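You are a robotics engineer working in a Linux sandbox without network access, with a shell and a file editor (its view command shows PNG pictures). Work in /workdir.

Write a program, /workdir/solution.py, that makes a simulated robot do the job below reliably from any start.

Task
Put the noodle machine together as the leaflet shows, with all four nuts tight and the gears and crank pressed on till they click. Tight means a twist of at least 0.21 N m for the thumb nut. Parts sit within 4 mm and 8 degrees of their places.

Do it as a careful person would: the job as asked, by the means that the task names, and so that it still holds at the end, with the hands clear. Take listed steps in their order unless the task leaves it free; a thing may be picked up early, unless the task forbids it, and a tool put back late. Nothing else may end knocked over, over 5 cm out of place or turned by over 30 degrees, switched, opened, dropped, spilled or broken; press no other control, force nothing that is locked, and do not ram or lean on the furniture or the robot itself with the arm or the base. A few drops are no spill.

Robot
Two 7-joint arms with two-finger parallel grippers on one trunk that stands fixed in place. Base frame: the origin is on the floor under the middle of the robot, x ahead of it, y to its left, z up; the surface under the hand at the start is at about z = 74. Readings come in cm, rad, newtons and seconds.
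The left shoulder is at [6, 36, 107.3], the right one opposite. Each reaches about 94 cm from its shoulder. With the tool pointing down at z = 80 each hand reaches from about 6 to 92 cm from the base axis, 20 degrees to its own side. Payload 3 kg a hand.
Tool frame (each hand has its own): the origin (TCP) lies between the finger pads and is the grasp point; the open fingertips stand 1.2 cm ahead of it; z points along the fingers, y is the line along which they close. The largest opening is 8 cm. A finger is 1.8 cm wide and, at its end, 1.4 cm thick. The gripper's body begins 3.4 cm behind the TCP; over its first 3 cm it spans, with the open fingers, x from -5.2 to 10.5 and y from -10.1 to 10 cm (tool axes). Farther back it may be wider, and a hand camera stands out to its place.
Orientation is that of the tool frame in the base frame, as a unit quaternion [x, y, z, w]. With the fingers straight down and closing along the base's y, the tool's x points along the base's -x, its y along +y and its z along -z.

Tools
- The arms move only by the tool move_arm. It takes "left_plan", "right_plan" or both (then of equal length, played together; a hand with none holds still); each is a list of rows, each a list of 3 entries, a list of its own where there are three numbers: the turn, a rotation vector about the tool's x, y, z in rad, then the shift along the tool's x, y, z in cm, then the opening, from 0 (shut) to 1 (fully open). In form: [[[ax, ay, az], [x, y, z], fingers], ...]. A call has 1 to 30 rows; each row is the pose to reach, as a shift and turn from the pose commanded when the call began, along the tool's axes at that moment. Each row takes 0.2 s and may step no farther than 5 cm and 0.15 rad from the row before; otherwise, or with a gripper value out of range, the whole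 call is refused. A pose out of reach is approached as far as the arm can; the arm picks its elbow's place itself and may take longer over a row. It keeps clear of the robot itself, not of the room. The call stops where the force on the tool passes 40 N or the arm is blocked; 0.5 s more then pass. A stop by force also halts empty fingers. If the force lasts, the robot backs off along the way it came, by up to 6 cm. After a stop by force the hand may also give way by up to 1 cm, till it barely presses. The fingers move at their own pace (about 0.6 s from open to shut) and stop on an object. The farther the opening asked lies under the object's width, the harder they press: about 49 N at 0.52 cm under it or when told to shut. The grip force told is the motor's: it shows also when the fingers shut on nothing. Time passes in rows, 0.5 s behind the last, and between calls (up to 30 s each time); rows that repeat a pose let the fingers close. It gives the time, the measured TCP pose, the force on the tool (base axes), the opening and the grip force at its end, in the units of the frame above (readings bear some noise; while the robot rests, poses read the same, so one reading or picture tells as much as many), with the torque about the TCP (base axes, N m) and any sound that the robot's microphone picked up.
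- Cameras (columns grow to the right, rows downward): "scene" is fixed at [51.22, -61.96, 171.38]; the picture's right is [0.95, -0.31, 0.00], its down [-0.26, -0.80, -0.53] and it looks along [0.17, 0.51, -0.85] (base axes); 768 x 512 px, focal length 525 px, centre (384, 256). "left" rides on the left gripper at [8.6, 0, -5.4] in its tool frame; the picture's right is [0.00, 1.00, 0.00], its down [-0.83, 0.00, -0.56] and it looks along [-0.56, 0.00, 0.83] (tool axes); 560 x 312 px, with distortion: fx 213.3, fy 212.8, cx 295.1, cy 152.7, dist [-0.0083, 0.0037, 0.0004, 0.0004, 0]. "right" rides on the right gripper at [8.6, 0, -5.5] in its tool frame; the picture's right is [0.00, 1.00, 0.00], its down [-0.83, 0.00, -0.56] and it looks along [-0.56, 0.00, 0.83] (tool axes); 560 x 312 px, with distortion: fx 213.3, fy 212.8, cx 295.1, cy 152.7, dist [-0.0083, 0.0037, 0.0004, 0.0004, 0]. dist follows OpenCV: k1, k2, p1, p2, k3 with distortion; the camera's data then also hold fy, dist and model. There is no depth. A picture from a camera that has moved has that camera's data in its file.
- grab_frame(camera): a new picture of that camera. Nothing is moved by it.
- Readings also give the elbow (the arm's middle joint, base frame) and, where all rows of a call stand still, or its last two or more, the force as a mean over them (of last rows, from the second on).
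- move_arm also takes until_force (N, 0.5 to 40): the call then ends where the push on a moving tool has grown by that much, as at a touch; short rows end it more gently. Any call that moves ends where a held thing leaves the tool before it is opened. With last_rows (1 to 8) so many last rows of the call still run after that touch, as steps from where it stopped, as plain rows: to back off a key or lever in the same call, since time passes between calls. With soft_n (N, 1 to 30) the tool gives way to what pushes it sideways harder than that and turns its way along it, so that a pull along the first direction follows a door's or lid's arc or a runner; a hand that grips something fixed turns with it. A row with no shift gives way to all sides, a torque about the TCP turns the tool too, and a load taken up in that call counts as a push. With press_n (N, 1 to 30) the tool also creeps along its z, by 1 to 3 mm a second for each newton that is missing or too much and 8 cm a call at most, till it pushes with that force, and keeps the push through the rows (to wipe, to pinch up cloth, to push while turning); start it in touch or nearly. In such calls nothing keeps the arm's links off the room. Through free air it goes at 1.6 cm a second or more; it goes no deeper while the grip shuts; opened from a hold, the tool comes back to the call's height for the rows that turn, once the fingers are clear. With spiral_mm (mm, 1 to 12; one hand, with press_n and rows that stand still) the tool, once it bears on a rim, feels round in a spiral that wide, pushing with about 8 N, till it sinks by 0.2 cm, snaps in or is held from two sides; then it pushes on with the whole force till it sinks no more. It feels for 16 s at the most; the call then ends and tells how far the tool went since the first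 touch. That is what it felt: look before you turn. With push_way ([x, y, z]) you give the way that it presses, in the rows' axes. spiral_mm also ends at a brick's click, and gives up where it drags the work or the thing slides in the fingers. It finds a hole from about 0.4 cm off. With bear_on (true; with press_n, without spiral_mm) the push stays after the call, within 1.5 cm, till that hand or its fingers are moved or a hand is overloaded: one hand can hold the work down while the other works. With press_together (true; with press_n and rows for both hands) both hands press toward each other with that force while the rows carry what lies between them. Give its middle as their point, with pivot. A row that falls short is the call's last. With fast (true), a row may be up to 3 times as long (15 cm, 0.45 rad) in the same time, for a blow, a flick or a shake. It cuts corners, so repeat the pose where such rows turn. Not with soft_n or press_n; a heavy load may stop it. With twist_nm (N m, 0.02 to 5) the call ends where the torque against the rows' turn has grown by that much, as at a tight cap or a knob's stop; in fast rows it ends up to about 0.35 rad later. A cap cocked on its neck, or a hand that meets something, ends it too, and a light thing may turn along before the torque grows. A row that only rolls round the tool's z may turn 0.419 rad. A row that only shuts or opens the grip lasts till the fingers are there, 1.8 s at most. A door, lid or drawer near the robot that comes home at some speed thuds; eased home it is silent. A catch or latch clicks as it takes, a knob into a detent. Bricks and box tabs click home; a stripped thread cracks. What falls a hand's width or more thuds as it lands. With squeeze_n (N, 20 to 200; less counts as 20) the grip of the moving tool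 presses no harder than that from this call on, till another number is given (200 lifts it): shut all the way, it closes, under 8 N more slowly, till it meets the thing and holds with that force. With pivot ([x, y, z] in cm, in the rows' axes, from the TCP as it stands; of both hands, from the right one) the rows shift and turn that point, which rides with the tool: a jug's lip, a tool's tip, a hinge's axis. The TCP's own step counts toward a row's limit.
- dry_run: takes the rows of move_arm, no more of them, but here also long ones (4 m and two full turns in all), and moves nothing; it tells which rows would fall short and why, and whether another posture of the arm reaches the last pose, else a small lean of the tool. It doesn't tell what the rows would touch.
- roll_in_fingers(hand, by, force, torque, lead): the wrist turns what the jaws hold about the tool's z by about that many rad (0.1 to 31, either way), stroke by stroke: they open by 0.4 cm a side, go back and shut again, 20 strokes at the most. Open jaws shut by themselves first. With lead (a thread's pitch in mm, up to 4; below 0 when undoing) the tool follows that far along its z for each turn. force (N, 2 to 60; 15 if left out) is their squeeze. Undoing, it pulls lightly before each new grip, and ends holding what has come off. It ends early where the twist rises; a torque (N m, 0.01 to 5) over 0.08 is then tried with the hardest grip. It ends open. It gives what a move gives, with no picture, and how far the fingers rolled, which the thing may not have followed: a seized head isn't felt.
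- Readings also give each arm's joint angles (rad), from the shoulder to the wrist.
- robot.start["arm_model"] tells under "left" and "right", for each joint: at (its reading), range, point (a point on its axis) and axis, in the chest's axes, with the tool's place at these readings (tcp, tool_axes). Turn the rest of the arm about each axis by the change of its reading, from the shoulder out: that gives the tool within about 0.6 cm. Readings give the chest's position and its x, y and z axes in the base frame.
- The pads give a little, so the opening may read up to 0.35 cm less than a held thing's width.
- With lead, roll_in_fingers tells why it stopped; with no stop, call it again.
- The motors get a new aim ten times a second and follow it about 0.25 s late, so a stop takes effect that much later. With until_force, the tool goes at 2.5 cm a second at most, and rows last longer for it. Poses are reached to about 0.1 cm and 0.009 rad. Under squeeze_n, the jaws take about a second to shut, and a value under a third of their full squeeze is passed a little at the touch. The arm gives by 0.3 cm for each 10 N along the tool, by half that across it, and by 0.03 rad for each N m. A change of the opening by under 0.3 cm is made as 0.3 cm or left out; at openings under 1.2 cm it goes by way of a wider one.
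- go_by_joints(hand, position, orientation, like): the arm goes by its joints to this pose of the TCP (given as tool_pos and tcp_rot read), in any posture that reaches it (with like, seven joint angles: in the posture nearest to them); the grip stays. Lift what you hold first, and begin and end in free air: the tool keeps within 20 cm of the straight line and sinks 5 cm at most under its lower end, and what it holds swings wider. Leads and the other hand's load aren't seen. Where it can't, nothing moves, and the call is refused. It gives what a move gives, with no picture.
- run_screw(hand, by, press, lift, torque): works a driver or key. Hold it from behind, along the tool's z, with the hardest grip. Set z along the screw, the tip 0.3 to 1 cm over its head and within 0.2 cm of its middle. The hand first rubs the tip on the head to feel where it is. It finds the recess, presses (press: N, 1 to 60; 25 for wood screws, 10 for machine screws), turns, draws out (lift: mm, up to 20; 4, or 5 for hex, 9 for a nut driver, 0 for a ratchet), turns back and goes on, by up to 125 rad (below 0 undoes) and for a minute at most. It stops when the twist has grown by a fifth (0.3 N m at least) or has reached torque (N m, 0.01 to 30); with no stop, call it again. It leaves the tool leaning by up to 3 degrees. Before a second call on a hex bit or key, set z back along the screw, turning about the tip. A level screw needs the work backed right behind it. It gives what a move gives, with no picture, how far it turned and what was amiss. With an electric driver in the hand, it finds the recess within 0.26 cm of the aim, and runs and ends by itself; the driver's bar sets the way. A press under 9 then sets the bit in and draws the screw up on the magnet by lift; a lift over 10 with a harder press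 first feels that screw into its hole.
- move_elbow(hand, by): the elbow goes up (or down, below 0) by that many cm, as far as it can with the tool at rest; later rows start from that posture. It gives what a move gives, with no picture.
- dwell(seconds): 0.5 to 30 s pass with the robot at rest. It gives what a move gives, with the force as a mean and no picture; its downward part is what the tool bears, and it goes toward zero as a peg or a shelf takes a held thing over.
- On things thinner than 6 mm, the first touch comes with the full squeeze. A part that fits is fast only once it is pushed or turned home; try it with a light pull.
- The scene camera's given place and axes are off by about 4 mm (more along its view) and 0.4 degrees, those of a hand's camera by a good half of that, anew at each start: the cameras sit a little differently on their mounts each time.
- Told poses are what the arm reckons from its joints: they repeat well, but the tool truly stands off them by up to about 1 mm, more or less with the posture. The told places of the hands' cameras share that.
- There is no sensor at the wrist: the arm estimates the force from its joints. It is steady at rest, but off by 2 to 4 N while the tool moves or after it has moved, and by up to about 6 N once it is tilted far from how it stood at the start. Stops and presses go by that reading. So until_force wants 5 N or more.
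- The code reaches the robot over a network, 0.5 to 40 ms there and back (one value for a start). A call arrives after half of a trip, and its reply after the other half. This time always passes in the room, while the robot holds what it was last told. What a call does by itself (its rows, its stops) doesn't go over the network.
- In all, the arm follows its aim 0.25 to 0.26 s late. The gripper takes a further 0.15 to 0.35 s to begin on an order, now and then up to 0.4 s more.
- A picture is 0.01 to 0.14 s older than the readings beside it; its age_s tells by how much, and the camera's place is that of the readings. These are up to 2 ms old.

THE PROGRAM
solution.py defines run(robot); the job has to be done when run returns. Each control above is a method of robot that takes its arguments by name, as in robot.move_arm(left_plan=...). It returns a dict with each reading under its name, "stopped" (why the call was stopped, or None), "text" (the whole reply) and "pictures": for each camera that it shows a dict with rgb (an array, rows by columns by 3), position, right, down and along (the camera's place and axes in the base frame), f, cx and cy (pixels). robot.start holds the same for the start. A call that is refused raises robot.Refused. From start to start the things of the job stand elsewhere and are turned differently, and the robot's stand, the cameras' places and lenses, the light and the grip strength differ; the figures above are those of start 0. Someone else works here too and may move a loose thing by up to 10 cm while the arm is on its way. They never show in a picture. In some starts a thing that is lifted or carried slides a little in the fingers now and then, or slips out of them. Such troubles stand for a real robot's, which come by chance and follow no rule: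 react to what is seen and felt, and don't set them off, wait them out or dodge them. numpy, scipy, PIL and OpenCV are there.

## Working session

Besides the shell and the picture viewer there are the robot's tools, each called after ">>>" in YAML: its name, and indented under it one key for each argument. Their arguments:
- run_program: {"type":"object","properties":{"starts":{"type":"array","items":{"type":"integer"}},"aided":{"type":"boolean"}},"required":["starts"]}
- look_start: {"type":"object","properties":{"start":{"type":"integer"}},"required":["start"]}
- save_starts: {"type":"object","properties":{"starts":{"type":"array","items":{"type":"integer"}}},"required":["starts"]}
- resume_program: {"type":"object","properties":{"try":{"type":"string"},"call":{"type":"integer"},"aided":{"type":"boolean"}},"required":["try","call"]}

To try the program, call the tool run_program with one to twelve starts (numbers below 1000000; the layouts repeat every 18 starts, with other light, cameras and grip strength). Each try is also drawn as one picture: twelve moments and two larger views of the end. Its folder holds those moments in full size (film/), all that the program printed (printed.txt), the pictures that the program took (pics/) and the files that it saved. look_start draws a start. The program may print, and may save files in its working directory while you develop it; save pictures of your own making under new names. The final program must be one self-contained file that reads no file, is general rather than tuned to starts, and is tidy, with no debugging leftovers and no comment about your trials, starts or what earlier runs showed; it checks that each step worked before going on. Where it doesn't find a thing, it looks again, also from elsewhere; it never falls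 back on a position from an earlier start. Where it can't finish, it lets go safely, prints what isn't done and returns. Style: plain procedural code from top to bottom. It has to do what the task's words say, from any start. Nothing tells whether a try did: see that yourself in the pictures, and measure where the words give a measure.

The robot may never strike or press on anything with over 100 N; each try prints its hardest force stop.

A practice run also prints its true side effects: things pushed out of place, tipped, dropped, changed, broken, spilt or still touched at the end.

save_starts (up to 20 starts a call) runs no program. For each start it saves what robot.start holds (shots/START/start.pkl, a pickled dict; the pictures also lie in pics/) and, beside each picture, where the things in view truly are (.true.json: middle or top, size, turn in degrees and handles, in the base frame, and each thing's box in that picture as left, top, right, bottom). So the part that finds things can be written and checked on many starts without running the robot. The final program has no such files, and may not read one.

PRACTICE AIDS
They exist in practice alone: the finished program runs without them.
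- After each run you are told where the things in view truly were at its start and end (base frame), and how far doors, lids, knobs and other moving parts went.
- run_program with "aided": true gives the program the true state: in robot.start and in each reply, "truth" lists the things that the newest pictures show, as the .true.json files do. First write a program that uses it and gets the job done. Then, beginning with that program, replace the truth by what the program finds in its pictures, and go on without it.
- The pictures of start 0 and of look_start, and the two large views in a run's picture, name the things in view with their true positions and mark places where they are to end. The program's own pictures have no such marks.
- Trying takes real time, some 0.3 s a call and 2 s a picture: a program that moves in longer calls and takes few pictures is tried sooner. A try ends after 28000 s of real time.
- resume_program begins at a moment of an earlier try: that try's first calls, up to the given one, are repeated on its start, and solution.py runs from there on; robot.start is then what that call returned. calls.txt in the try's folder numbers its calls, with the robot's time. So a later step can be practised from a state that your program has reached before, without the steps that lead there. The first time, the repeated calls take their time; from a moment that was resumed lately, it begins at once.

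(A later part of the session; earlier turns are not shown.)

```bash
cd /workdir && ls -la dev runs shots | head -120
```

```text
dev:
total 224
drwxr-xr-x 2 agent agent  4096 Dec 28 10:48 .
drwxr-xr-x 7 agent agent  4096 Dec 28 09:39 ..
-rw-r--r-- 1 agent agent  2159 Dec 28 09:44 P005.pkl
-rw-r--r-- 1 agent agent 27118 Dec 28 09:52 Pall_cam.pkl
-rw-r--r-- 1 agent agent 27118 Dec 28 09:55 Pall_tool.pkl
-rw-r--r-- 1 agent agent   674 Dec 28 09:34 e1.py
-rw-r--r-- 1 agent agent  1409 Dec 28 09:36 e2.py
-rw-r--r-- 1 agent agent  1305 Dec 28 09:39 e3.py
-rw-r--r-- 1 agent agent   818 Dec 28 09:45 e4.py
-rw-r--r-- 1 agent agent   698 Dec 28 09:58 e5.py
-rw-r--r-- 1 agent agent  3079 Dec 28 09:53 f_all.py
-rw-r--r-- 1 agent agent  1091 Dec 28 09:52 f_all2.py
-rw-r--r-- 1 agent agent  2027 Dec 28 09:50 f_frame.py
-rw-r--r-- 1 agent agent  4642 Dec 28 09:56 f_parts.py
-rw-r--r-- 1 agent agent  4291 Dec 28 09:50 fitdim.py
-rw-r--r-- 1 agent agent  5415 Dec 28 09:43 geo.py
-rw-r--r-- 1 agent agent  1463 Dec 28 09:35 kin.py
-rw-r--r-- 1 agent agent  2185 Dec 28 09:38 leaf.py
-rw-r--r-- 1 agent agent   460 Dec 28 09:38 leaf2.py
-rw-r--r-- 1 agent agent  2387 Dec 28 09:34 lib0.py
-rw-r--r-- 1 agent agent  5131 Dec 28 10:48 lib1.py
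-rw-r--r-- 1 agent agent  1026 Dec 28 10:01 m1.py
-rw-r--r-- 1 agent agent  1666 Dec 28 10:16 m12.py
-rw-r--r-- 1 agent agent   995 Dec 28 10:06 m2.py
-rw-r--r-- 1 agent agent  1676 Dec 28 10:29 m3.py
-rw-r--r-- 1 agent agent    97 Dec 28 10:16 m4.py
-rw-r--r-- 1 agent agent  1385 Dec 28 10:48 m5.py
-rw-r--r-- 1 agent agent  1937 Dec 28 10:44 m6.py
-rw-r--r-- 1 agent agent  6194 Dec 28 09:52 o1.txt
-rw-r--r-- 1 agent agent  6190 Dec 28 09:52 o2.txt
-rw-r--r-- 1 agent agent   957 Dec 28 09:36 t1.py
-rw-r--r-- 1 agent agent  2495 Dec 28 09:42 t2.py
-rw-r--r-- 1 agent agent   247 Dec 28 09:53 t3.py
-rw-r--r-- 1 agent agent    90 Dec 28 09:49 t4.py
-rw-r--r-- 1 agent agent   271 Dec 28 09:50 t5.py
-rw-r--r-- 1 agent agent  1391 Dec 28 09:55 t6.py
-rw-r--r-- 1 agent agent   566 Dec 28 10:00 t7.py
-rw-r--r-- 1 agent agent  1932 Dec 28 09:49 vw.py

runs:
total 156
drwxr-xr-x 39 agent agent 4096 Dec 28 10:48 .
drwxr-xr-x  7 agent agent 4096 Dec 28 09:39 ..
drwxr-xr-x  3 agent agent 4096 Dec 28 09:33 002_start1
drwxr-xr-x  4 agent agent 4096 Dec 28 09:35 003_start0
drwxr-xr-x  4 agent agent 4096 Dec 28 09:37 004_start0
drwxr-xr-x  4 agent agent 4096 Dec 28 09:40 005_start0
drwxr-xr-x  4 agent agent 4096 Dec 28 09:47 006_start0
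drwxr-xr-x  4 agent agent 4096 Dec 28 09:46 006_start1
drwxr-xr-x  4 agent agent 4096 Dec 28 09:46 006_start2
drwxr-xr-x  4 agent agent 4096 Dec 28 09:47 006_start3
drwxr-xr-x  4 agent agent 4096 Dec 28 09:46 006_start4
drwxr-xr-x  4 agent agent 4096 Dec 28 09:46 006_start5
drwxr-xr-x  4 agent agent 4096 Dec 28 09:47 006_start6
drwxr-xr-x  4 agent agent 4096 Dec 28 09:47 006_start7
drwxr-xr-x  4 agent agent 4096 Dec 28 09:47 006_start8
drwxr-xr-x  4 agent agent 4096 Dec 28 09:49 007_start10
drwxr-xr-x  4 agent agent 4096 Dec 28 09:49 007_start11
drwxr-xr-x  4 agent agent 4096 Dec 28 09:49 007_start12
drwxr-xr-x  4 agent agent 4096 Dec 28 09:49 007_start13
drwxr-xr-x  4 agent agent 4096 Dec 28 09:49 007_start14
drwxr-xr-x  4 agent agent 4096 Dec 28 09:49 007_start15
drwxr-xr-x  4 agent agent 4096 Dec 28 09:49 007_start16
drwxr-xr-x  4 agent agent 4096 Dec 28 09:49 007_start17
drwxr-xr-x  4 agent agent 4096 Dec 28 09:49 007_start9
drwxr-xr-x  4 agent agent 4096 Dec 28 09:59 008_start0
drwxr-xr-x  4 agent agent 4096 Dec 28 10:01 009_start0
drwxr-xr-x  4 agent agent 4096 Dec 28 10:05 010_start0
drwxr-xr-x  4 agent agent 4096 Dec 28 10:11 011_start0
drwxr-xr-x  4 agent agent 4096 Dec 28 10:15 012_start0
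drwxr-xr-x  4 agent agent 4096 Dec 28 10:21 013_start0
drwxr-xr-x  4 agent agent 4096 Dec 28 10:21 013_start18
drwxr-xr-x  4 agent agent 4096 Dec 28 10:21 013_start36
drwxr-xr-x  4 agent agent 4096 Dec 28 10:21 013_start54
drwxr-xr-x  4 agent agent 4096 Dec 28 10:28 014_start0
drwxr-xr-x  4 agent agent 4096 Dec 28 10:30 015_start0
drwxr-xr-x  4 agent agent 4096 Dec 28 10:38 016_start0
drwxr-xr-x  4 agent agent 4096 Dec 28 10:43 017_start0
drwxr-xr-x  4 agent agent 4096 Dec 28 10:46 018_start0
drwxr-xr-x  4 agent agent 4096 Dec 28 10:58 019_start0

shots:
total 80
drwxr-xr-x 20 agent agent 4096 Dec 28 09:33 .
drwxr-xr-x  7 agent agent 4096 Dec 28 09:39 ..
drwxr-xr-x  3 agent agent 4096 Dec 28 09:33 0
drwxr-xr-x  3 agent agent 4096 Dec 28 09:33 1
drwxr-xr-x  3 agent agent 4096 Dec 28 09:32 10
drwxr-xr-x  3 agent agent 4096 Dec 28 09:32 11
drwxr-xr-x  3 agent agent 4096 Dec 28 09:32 12
drwxr-xr-x  3 agent agent 4096 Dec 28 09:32 13
drwxr-xr-x  3 agent agent 4096 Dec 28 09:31 14
drwxr-xr-x  3 agent agent 4096 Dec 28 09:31 15
drwxr-xr-x  3 agent agent 4096 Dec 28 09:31 16
drwxr-xr-x  3 agent agent 4096 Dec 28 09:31 17
drwxr-xr-x  3 agent agent 4096 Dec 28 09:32 2
drwxr-xr-x  3 agent agent 4096 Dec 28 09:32 3
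drwxr-xr-x  3 agent agent 4096 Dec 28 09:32 4
drwxr-xr-x  3 agent agent 4096 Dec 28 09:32 5
drwxr-xr-x  3 agent agent 4096 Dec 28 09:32 6
drwxr-xr-x  3 agent agent 4096 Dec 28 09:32 7
drwxr-xr-x  3 agent agent 4096 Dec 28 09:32 8
drwxr-xr-x  3 agent agent 4096 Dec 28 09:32 9
```

```bash
cd /workdir/dev && cat lib1.py && cat geo.py
```

```text
import numpy as np, cv2, pickle
from scipy.spatial.transform import Rotation
TABLE=74.0
DOWN=np.diag([-1.0,1.0,-1.0])
S={}
def turn(axis, degrees): return Rotation.from_euler(axis, degrees, degrees=True).as_matrix()
def pose(position=(0, 0, 0), rotation=np.eye(3)):
    T = np.eye(4); T[:3, :3], T[:3, 3] = rotation, position
    return T
def flat_pose(x, y, z, yaw=0): return pose((x, y, z), turn('z', yaw))
def shift(x=0,y=0,z=0): return pose((x,y,z))
def spin(a,d): return pose((0,0,0),turn(a,d))
def inverse(T): return pose(-T[:3, :3].T @ T[:3, 3], T[:3, :3].T)
def apply(T, points): return np.asarray(points, float) @ T[:3, :3].T + T[:3, 3]
def rotvec(R): return Rotation.from_matrix(R[:3,:3]).as_rotvec()
D4=pose((0,0,0),DOWN)
def init(robot):
    S['robot']=robot; S['r']=robot.start; S['shots']=[]; S['log']=open('log.txt','w')
    S['g']={h:(0 if robot.start[h+'_finger_force']>5 else min(1,robot.start[h+'_grip_width']/8)) for h in('left','right')}
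def tool(h):
    r=S['r']; return pose(r[h+'_tool_pos'],Rotation.from_quat(r[h+'_tcp_rot']).as_matrix())
def extra(r):
    t=r['text'];L=t.split('\n');keep=[l for l in L if not l.startswith(('stops so far','hardest press','clock','left_','right_','chest','left joints allow','right joints allow'))]
    return ' | '.join(keep)
def report(h,tag,T=None):
    r=S['r'];M=tool(h)
    e='' if T is None else f"err {(M[:3,3]-T[:3,3]).round(2)} {np.degrees(rotvec(M@inverse(T))).round(2)}"
    print(f"[{S.get('n',0)}] {tag} {h[0]} {M[:3,3]} {e} F {r[h+'_ft_force']} M {r[h+'_moment']} w {r[h+'_grip_width']} {r[h+'_finger_force']} t {r['clock']}", extra(r).replace('the force on the tool changed by as much as was asked; the commanded pose now lies on the row\'s line, as far along as the tool got','TOUCH'),file=S['log'],flush=True)
def call(name,**kw):
    S['n']=S.get('n',0)+1;r=getattr(S['robot'],name)(**kw);S['r']={**S['r'],**r};return r
def move(h,T,g=None,step=4.0,hold=0,tag=None,**kw):
    if g is not None: S['g'][h]=g/8
    while True:
        D=inverse(tool(h))@T;d=D[:3,3];w=rotvec(D)
        n=max(1,int(np.ceil(np.linalg.norm(d)/step)),int(np.ceil(np.linalg.norm(w)/0.14)));m=min(n,30-hold)
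        rows=[[(w*k/n).tolist(),(d*k/n).tolist(),S['g'][h]] for k in range(1,m+1)]
        if m==n: rows+=[rows[-1]]*hold
        r=call('move_arm',**{h+'_plan':rows},**kw)
        if m==n or r['stopped']: break
    if tag or r['stopped'] or extra(r) or np.linalg.norm(tool(h)[:3,3]-T[:3,3])>.4: report(h,tag or '',T)
    return r
def exact(h,T,tag=None,**kw):
    move(h,T,hold=2,**kw);return move(h,T,hold=2,tag=tag)
def grip(h,g,tag=None,**kw):
    S['g'][h]=g/8;r=call('move_arm',**{h+'_plan':[[[0,0,0],[0,0,0],g/8]]*3},**kw)
    if tag: report(h,tag)
    return r
def snap(cam,tag=''):
    r=call('grab_frame',camera=cam); p=r['pictures'][cam]
    S['shots'].append(dict(p,tag=tag,cam=cam,truth=r.get('truth'),tools={h:tool(h) for h in('left','right')},widths={h:S['r'][h+'_grip_width'] for h in('left','right')}))
    return p
def truth(cam,*names):
    snap(cam,'truth')
    for t in S['r'].get('truth') or []:
        if any(n in t['name'] for n in names): print('   truth',t['name'],t['centre'],t['yaw'],t['tilt'],file=S['log'])
def dump(name='shots.pkl'): pickle.dump(S['shots'],open(name,'wb'))
CAM_T=np.array([8.6,0,-5.45]); CAM_A=np.array([-0.5622,0,0.827])
def view(target,dist,R): return pose(np.array(target,float)-R@CAM_A*dist-R@CAM_T,R)
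def up(T,z): return shift(z=z)@T
def at(T,z):
    T=T.copy();T[2,3]=z;return T
F=flat_pose(69.617,-3.03,74,-0.04)
def log(*a): print(*a,file=S['log'],flush=True)
def way(h,v): return (tool(h)[:3,:3].T@np.array(v,float)).tolist()
def true(name,key): return min((t for t in S['r']['truth'] if name in t['name']),key=lambda t:key(t['centre']))
SHOULDER={'left':np.array([6,36,107.3]),'right':np.array([6,-36,107.3])}
def slack(h,T):
    d=T[:3,3]-20.7*T[:3,2]-SHOULDER[h];a=d@T[:3,2]
    return 71.9-np.hypot(a,np.linalg.norm(d-a*T[:3,2])-8.8)
def attitude(h,T):
    axis=np.cross([0,0,-1],T[:3,2]);swing=axis/max(np.linalg.norm(axis),1e-9)*np.arccos(np.clip(-T[2,2],-1,1))
    R=Rotation.from_rotvec(-swing).as_matrix()@T[:3,:3]@DOWN
    d=T[:3,3]-SHOULDER[h];mid=np.arctan2(d[1],d[0])+(.785 if h=='right' else -.785)
    return np.r_[swing[:2],mid+(np.arctan2(R[1,0],R[0,0])-mid+np.pi)%(2*np.pi)-np.pi]
def travel(h,T,g=None,hold=0,tag=None):
    if g is not None: S['g'][h]=g/8
    A=tool(h);a,b=attitude(h,A),attitude(h,T);n=max(1,int(np.ceil(max(np.linalg.norm(T[:3,3]-A[:3,3])/4,np.linalg.norm(a-b)/.125))));path=[]
    for k in range(1,n+1):
        s=k/n;c=a+(b-a)*s;P=pose(A[:3,3]+s*(T[:3,3]-A[:3,3]),(Rotation.from_rotvec([c[0],c[1],0])*Rotation.from_rotvec([0,0,c[2]])).as_matrix()@DOWN)
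        while k<n and slack(h,P)<.8: d=P[:2,3]-SHOULDER[h][:2];P[:2,3]-=.2*d/np.linalg.norm(d)
        path.append(P)
    path+=[T]*hold
    for i in range(0,len(path),22):
        I=inverse(tool(h));r=call('move_arm',**{h+'_plan':[[rotvec(I@P).tolist(),(I@P)[:3,3].tolist(),S['g'][h]] for P in path[i:i+22]]})
        if r['stopped'] or extra(r): report(h,'travel',T);return r
    if tag: report(h,tag,T)
    return r
import numpy as np, cv2
from scipy.spatial.transform import Rotation
TABLE=74.0
def turn(axis, degrees):
    return Rotation.from_euler(axis, degrees, degrees=True).as_matrix()
def pose(position=(0, 0, 0), rotation=np.eye(3)):
    T = np.eye(4); T[:3, :3], T[:3, 3] = rotation, position
    return T
def flat_pose(x, y, z, yaw): return pose((x, y, z), turn('z', yaw))
def small_move(v): return pose(v[:3], Rotation.from_rotvec(v[3:]).as_matrix())
def inverse(T): return pose(-T[:3, :3].T @ T[:3, 3], T[:3, :3].T)
def apply(T, points): return np.asarray(points, float) @ T[:3, :3].T + T[:3, 3]
def unit(v): return v / np.maximum(np.linalg.norm(v, axis=-1, keepdims=True), 1e-9)
def yaw_of(T): return np.degrees(np.arctan2(T[1, 0], T[0, 0]))

# ---- shapes
def box(x0, x1, y0, y1, z0, z1):
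    return ('box', np.sort([[x0, y0, z0], [x1, y1, z1]], axis=0).astype(float))
def rod(axis, u, v, a0, a1, radius):
    """cylinder along axis (0,1,2), through (u,v) in the other two coordinates"""
    return ('rod', axis, np.array([u, v], float), min(a0, a1), max(a0, a1), radius)
def along(axis, uv, a):
    uv = np.atleast_2d(uv)
    return np.insert(np.broadcast_to(uv, (max(len(uv), np.size(a)), 2)), axis, a, axis=1).astype(float)
def line(p, q, spacing=0.35, n=None):
    p, q = np.array(p, float), np.array(q, float)
    n = n or max(1, int(np.linalg.norm(q - p) / spacing))
    s = (np.arange(n) + 1.0) / (n + 1)
    return np.hstack([p + s[:, None] * (q - p), np.tile(unit(q - p), (n, 1))])
def ring(axis, u, v, a, radius, n=24):
    t = np.arange(n) * 2 * np.pi / n
    c, s = np.cos(t), np.sin(t)
    return np.hstack([along(axis, np.c_[u + radius * c, v + radius * s], a), along(axis, np.c_[-s, c], 0)])
def outline(shape, eye, spacing=0.3):
    """Edge samples of a shape as seen from eye: fixed edges and the flanks of its rods"""
    out = [shape['edges']]
    for f in shape.get('flanks', ()):
        _, axis, uv, a0, a1, radius = f[:6]
        d = np.delete(eye, axis) - uv
        dist = max(np.linalg.norm(d), radius * 1.01)
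        for side in (-1, 1):
            t = np.arctan2(d[1], d[0]) + side * np.arccos(radius / dist)
            at = uv + radius * np.array([np.cos(t), np.sin(t)])
            out.append(line(along(axis, at, a0)[0], along(axis, at, a1)[0], spacing, n=f[6] if len(f)>6 else None))
    return np.vstack(out)
def hidden(points, eye, solids, grow):
    d = points - eye
    d = np.where(np.abs(d) < 1e-9, 1e-9, d)
    hit = np.zeros(len(points), bool)
    for s in solids:
        if s[0] == 'box':
            a, b = (s[1][0] - grow - eye) / d, (s[1][1] + grow - eye) / d
            near, far = np.minimum(a, b).max(1), np.maximum(a, b).min(1)
        else:
            _, axis, uv, a0, a1, radius = s[:6]
            a, b = (a0 - grow - eye[axis]) / d[:, axis], (a1 + grow - eye[axis]) / d[:, axis]
            e, f = np.delete(eye, axis) - uv, np.delete(d, axis, 1)
            A, B = (f * f).sum(1), f @ e
            D = B * B - A * (e @ e - (radius + grow) ** 2)
            root = np.sqrt(np.maximum(D, 0))
            near = np.maximum(np.minimum(a, b), (-B - root) / A)
            far = np.minimum(np.maximum(a, b), (-B + root) / A)
        hit |= (near < far) & (near < 1) & (far > 0)
    return hit
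def pixels(pic, p):
    """Pixels of points given in the camera's frame"""
    z = np.maximum(p[..., 2], 0.5)
    x, y = p[..., 0] / z, p[..., 1] / z
    k1, k2, p1, p2 = pic['dist'][:4]
    r2 = np.minimum(x * x + y * y, 4.0)
    k = 1 + k1 * r2 + k2 * r2 * r2
    return np.stack([(x * k + 2 * p1 * x * y + p2 * (r2 + 2 * x * x)) * pic['f'] + pic['cx'],
                     (y * k + p1 * (r2 + 2 * y * y) + 2 * p2 * x * y) * pic['fy'] + pic['cy']], -1)
def sample(image, uv):
    uv = np.asarray(uv, np.float32)
    flat = uv.reshape(-1, 2)
    n = len(flat); w = 1024
    flat = np.vstack([flat, np.zeros((-n % w, 2), np.float32)]).reshape(-1, w, 2)
    out = cv2.remap(image, flat, None, cv2.INTER_LINEAR, borderMode=cv2.BORDER_REPLICATE)
    return out.reshape((-1,) + image.shape[2:])[:n].reshape(uv.shape[:-1] + image.shape[2:])
def find_edges(image, uv, tangent, reach):
    """offset along the normal of the best colour step, and its strength"""
    normal = np.c_[-tangent[:, 1], tangent[:, 0]]
    s = np.arange(-reach - 1.5, reach + 1.6, 0.5)
    grid = uv[:, None, None] + s[None, :, None, None] * normal[:, None, None] + np.array([-1.2, 0, 1.2])[None, None, :, None] * tangent[:, None, None]
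    profile = sample(image, grid).mean(2)
    step = np.linalg.norm(profile[:, 4:] + profile[:, 3:-1] - profile[:, 1:-3] - profile[:, :-4], axis=2) / 2
    s = s[2:-2]
    a, b, c = step[:, :-2], step[:, 1:-1], step[:, 2:]
    score = np.where((b >= a) & (b >= c), np.sqrt(b) * np.exp(-0.5 * (s[1:-1] / (0.8 * reach)) ** 2), 0)
    k = score.argmax(1); i = np.arange(len(uv))
    a, b, c = a[i, k], b[i, k], c[i, k]
    offset = s[1:-1][k] + 0.25 * (a - c) / np.minimum(a - 2 * b + c, -1e-6)
    strength = np.where(score[i, k] > 0, b, 0)
    return normal, np.where(strength>0,offset,0), strength
def finger_mask(shape, width=8.0):
    m = np.zeros(shape[:2], np.uint8)
    dx=(8-width)/2*21.0
    cv2.fillPoly(m,[np.array([(164+dx,210),(214+dx,210),(214+dx,276),(170+dx,292),(150+dx*1.4,312),(70,312),(140+dx,250)]).astype(int),np.array([(426-dx,210),(366-dx,210),(366-dx,276),(415-dx,292),(430-dx*1.4,312),(510,312),(450-dx,250)]).astype(int)],1)
    return m
```

```bash
cd /workdir/dev && for f in m12.py m3.py m5.py m6.py vw.py; do echo "#### $f"; cat $f; done
```

```text
#### m12.py
def rollers():
    h='left'
    for (x,y,z,a),R,slot,lean,short in (((78.45,30.15,77,4),2.2,6.19,15,0),((71.65,29.69,77,4),2.2,1.59,30,.5),((64.88,29.25,76.62,4),1.8,-2.96,25,.9),((58.08,28.79,76.62,4),1.8,-6.67,20,1.1)):
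        P=flat_pose(x,y,z,a);G=lambda l: spin('y',-l)@shift(0,.5,.4)@spin('z',-90)@D4
        T=P@G(0)
        move(h,up(T,9),g=2*R+.9,hold=2);snap(h,'pre')
        exact(h,T,tag='down',step=2);grip(h,0,tag='grip')
        move(h,up(T,3),step=1,hold=3,tag='lift');move(h,at(T,92));snap(h,'held')
        Q=F@shift(slot,0,7.5)@G(lean)
        move(h,at(Q,92),tag='over');exact(h,up(Q,5),tag='above');snap(h,'above')
        move(h,up(Q,short),step=.5,until_force=8,hold=3,tag='in')
        grip(h,2*R+.6,tag='open')
        move(h,up(Q,short)@shift(z=-6),step=2);move(h,at(tool(h),95));truth(h,'roller')
def keepers():
    h='right'
    move('left',pose([55,35,105],DOWN),g=8)
    for (x,y,a),sx,sy,off,lean in (((59.39,-30.1,.2),-4.815,7.5,0,0),((56.99,-25.97,4.6),3.89,7.5,0,10),((60.7,-18.05,12.1),-4.815,-7.5,-1.5,25),((57.25,-34.25,-3.7),3.89,-7.5,0,0)):
        P=flat_pose(x,y,74,a);G=shift(off,0,3.25+lean*.008)@spin('y',-lean)@D4;T=P@G
        move(h,at(T,96),g=2.9);move(h,up(T,7),hold=2);snap(h,'pre')
        move(h,T,tag='down',step=1.5,hold=2);grip(h,0,tag='grip',squeeze_n=200)
        move(h,up(T,5),step=2,tag='lift');move(h,at(T,92),tag='high');snap(h,'held')
        Q=F@shift(sx,sy,8.22)@G
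        move(h,at(Q,92));move(h,up(Q,3.5),tag='above',hold=2);snap(h,'above')
        move(h,up(Q,-.3),step=.5,until_force=8,hold=3,tag='in');snap(h,'in')
        grip(h,2.9,tag='open')
        move(h,at(tool(h),93));truth(h,'keeper')
#### m3.py
def strap(x,y,a,sy,lean,tests=()):
    h='left'
    P=flat_pose(x,y,75.6,a);G=shift(-3,0,.6)@D4;T=P@spin('x',lean)@G     # strap x along -y
    move(h,at(T,92),g=2.7);move(h,up(T,6),hold=2);snap(h,'pre')
    move(h,T,tag='down',step=1.5,hold=2);grip(h,0,tag='grip',squeeze_n=200);snap(h,'grip')
    move(h,up(T,4),step=2,tag='lift');move(h,at(T,93));snap(h,'held')
    Q=F@shift(0,sy,12.25)@G
    move(h,at(Q,93));move(h,up(Q,3),tag='above',hold=2);snap(h,'above');snap('right','above')
    for dx,dy,da in list(tests)+[(0,0,0)]:
        Q=F@shift(dx,sy+dy,12.25)@spin('z',da)@G
        move(h,up(Q,2.7),hold=2);move(h,up(Q,-.2),step=.3,until_force=5,hold=3,tag='in');log('  seat',dx,dy,da,(tool(h)[2,3]-Q[2,3]).round(2))
        if (dx,dy,da)!=(0,0,0): move(h,up(tool(h),2.7-(tool(h)[2,3]-Q[2,3])),step=1)
    snap(h,'in');snap('right','in')
    grip(h,2.7,tag='open')
    move(h,at(tool(h),91));truth(h,'strap')
def run(robot):
    init(robot);h='left'
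    move('right',view([69,-11,86],22,turn('z',90)@turn('y',-35)@DOWN),g=8,tag='watch')
    strap(87.51,22.06,-91.6,-7.49,14)
    P=flat_pose(92.1,21.9,76,-1.6);G=shift(-.3,0,0)@spin('y',-40)@spin('z',180)@D4@shift(.9,0,-1.2);T=P@G
    move(h,pose([70,20,98],turn('z',-90)@DOWN))
    move(h,at(T,88)@shift(z=-5),g=3);move(h,up(T,3),hold=2,tag='pre')
    move(h,up(T,-.25),step=.5,until_force=6,hold=2,tag='touch');snap(h,'touch')
    move(h,shift(x=-5.3)@tool(h),step=.5,hold=2,tag='drag',press_n=7,push_way=way(h,(0,0,-1)));snap(h,'drag')
    move(h,up(tool(h),4));truth(h,'strap')
    t=true('strap',lambda c:-c[0])
    move(h,pose([75,20,92],turn('z',-90)@DOWN))
    strap(*t['centre'][:2],t['yaw'],7.49,12)
    dump()
#### m5.py
def stroke(h,axis_pose,a,dz,g,**kw):
    n=int(np.ceil(abs(a)/.41));S['g'][h]=g/8
    return call('move_arm',**{h+'_plan':[[[0,0,a*k/n],[0,0,dz*k/n],g/8] for k in range(1,n+1)]},**kw)
def nut(x,y,sx,sy,torques):
    h='right'
    P=flat_pose(x,y,74,0);G=shift(0,0,1.7)@D4;T=P@G
    travel(h,at(T,93),g=3.7);move(h,up(T,3))
    move(h,T,step=1,hold=2);grip(h,0,tag='grip',squeeze_n=25)
    move(h,up(T,4),step=2);move(h,at(T,94))
    Q=F@shift(sx,sy,12.65)@spin('z',185)@G
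    travel(h,at(Q,94));move(h,up(Q,2.0),tag='above',hold=2);log(S['r']['right_joint angles'])
    move(h,up(Q,0),step=.2,until_force=5,hold=3,tag='in');seat=lambda:log('  seat',(tool(h)[2,3]-Q[2,3]).round(2));seat();snap(h,'in')
    for k in range(7):
        stroke(h,Q,4.7,.075,0,twist_nm=.3);report(h,'fwd');seat();stop=S['r']['stopped']
        grip(h,3.6)
        if stop: break
        stroke(h,Q,-4.7,0,3.6);grip(h,0,tag='regrip');snap(h,'s')
    for torque in torques:
        r=call('roll_in_fingers',hand=h,by=12,lead=1.0,torque=torque);S['g'][h]=r[h+'_grip_width']/8;report(h,f'roll {torque}');seat();snap(h,'roll')
    grip(h,4.2,tag='open')
    move(h,at(tool(h),93));truth(h,'nut')
def run(robot):
    init(robot)
    travel('left',pose([50,42,108],DOWN));travel('right',pose([65,-25,98],DOWN))
    nut(72.5,-30.61,-9.31,-7.49,(.3,.3))
    nut(72.04,-43.05,9.31,-7.49,(.3,.45,.6,.9,1.3))
    dump()
#### m6.py
SIDE=spin('x',90)
def gear(x,y,yaw,slot,seat,end,zg=2.15,name='gear',roll=0,lean=0,turn_=0):
    h='right'
    P=flat_pose(x,y,74,yaw);G=shift(0,0,zg+lean*.016)@spin('y',-lean)@D4;T=P@G
    travel(h,at(T,90),g=3.2);move(h,up(T,6),hold=2);snap(h,'pre')
    move(h,up(T,1));move(h,T,tag='down',step=.4,hold=2,until_force=8);grip(h,0,tag='grip',squeeze_n=200);snap(h,'grip')
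    move(h,up(T,4),step=2);move(h,at(T,88))
    Q=F@shift(slot,-seat,7.5)@SIDE@spin('z',-90+roll)@G;back=lambda d:shift(y=-d)@Q
    travel(h,up(back(8),10),tag='turned');move(h,back(8));move(h,back(end+1-seat),tag='before',hold=2);snap(h,'before');log(S['r']['right_joint angles'],S['r']['right_elbow'])
    gap=lambda: log('  gap',(tool(h)-Q)[:3,3].round(2))
    move(h,Q,step=.3,until_force=6,hold=3,tag='in');gap()
    for f in (15,20,25,30):
        r=move(h,tool(h),hold=8,press_n=f,tag=f'press{f}',push_way=way(h,(0,1,0)));gap()
        if 'snap' in r['text']: break
    snap(h,'pressed')
    grip(h,2.45,tag='open')
    move(h,back(7),step=2,hold=2);snap(h,'after');move(h,up(tool(h),12));truth(h,name)
def run(robot):
    init(robot);h='right'
    travel('left',pose([50,42,108],DOWN));travel('right',pose([65,-25,98],DOWN))
    gear(82.08,-48.63,0,6.19,8.25,12.75)
    gear(74.26,-24.75,-90,-2.96,8.25,10.5,lean=-10)
    gear(58.47,-38.62,-82.9,6.19,10.7,12.75,zg=1.95,name='crank')
    # chute
    P=flat_pose(89.85,-28.07,74,23.2);G=shift(-2.2,-5.85,2.0)@spin('y',-16)@D4;T=P@G
    travel(h,at(T,88),g=2.5);move(h,up(T,6),hold=2);snap(h,'pre');move(h,T,tag='down',step=1,hold=2);grip(h,0,tag='grip');snap(h,'grip')
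    move(h,up(T,4),step=2);travel(h,at(T,95));Q=F@shift(12.6,0,9.74)@G
    travel(h,at(Q,95));move(h,up(Q,2.5),tag='above',hold=2);snap(h,'above');move(h,up(Q,-.2),step=.3,until_force=5,hold=3,tag='in');log('  seat',(tool(h)[2,3]-Q[2,3]).round(2));snap(h,'in')
    grip(h,1.3,tag='open');move(h,at(tool(h),95));truth(h,'chute')
    dump()
#### vw.py
import pickle,numpy as np,cv2,sys
def load(run): 
    import glob
    return pickle.load(open(glob.glob(f'/workdir/runs/{run}*/shots.pkl')[0],'rb'))
def proj(c,P):
    d=np.asarray(P,float)-c['position'];z=d@c['along'];x=d@c['right']/z;y=d@c['down']/z
    k1,k2,p1,p2,_=c.get('dist',[0]*5);r2=x*x+y*y;k=1+k1*r2+k2*r2*r2
    return np.stack([(x*k+2*p1*x*y+p2*(r2+2*x*x))*c['f']+c['cx'],(y*k+p1*(r2+2*y*y)+2*p2*x*y)*c.get('fy',c['f'])+c['cy']],-1)
def bgr(c,gam=0.7): return ((c['rgb'][...,::-1]/255.)**gam*255).astype(np.uint8)
def tile(ims,n,out='/workdir/pics/a.png'):
    h=max(i.shape[0] for i in ims);w=max(i.shape[1] for i in ims)
    ims=[cv2.copyMakeBorder(i,0,h-i.shape[0],0,w-i.shape[1],0) for i in ims]
    while len(ims)%n: ims.append(ims[0]*0)
    cv2.imwrite(out,np.vstack([np.hstack(ims[r:r+n]) for r in range(0,len(ims),n)]))
def lab(im,t): cv2.putText(im,str(t),(4,16),0,0.5,(0,255,255),1);return im
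if __name__=='__main__':
    sh=load(sys.argv[1]);idx=eval(sys.argv[2]);s=float(sys.argv[3]);n=int(sys.argv[4])
    tile([lab(cv2.resize(bgr(sh[i]),None,fx=s,fy=s,interpolation=cv2.INTER_CUBIC),f"{i} {sh[i]['tag']}") for i in idx],n,sys.argv[5] if len(sys.argv)>5 else '/workdir/pics/a.png')
def ray(c,u,v):
    K=np.array([[c['f'],0,c['cx']],[0,c.get('fy',c['f']),c['cy']],[0,0,1.]])
    x,y=cv2.undistortPoints(np.array([[[u,v]]],float),K,np.array(c.get('dist',np.zeros(5)),float))[0,0]
    d=c['along']+x*c['right']+y*c['down'];return c['position'],d/np.linalg.norm(d)
def tri(obs):
    A=0;b=0
    for c,u,v in obs:
        p,d=ray(c,u,v);Q=np.eye(3)-np.outer(d,d);A=A+Q;b=b+Q@p
    X=np.linalg.solve(A,b);return X,max(np.linalg.norm(proj(c,X)-(u,v)) for c,u,v in obs)
def onz(c,u,v,z):
    p,d=ray(c,u,v);return p+d*(z-p[2])/d[2]
def survey(s): return load(f"00{6 if s<9 else 7}_start{s}/../00{6 if s<9 else 7}_start{s}")if 0 else pickle.load(open(f"/workdir/runs/00{6 if s<9 else 7}_start{s}/shots.pkl",'rb'))
```

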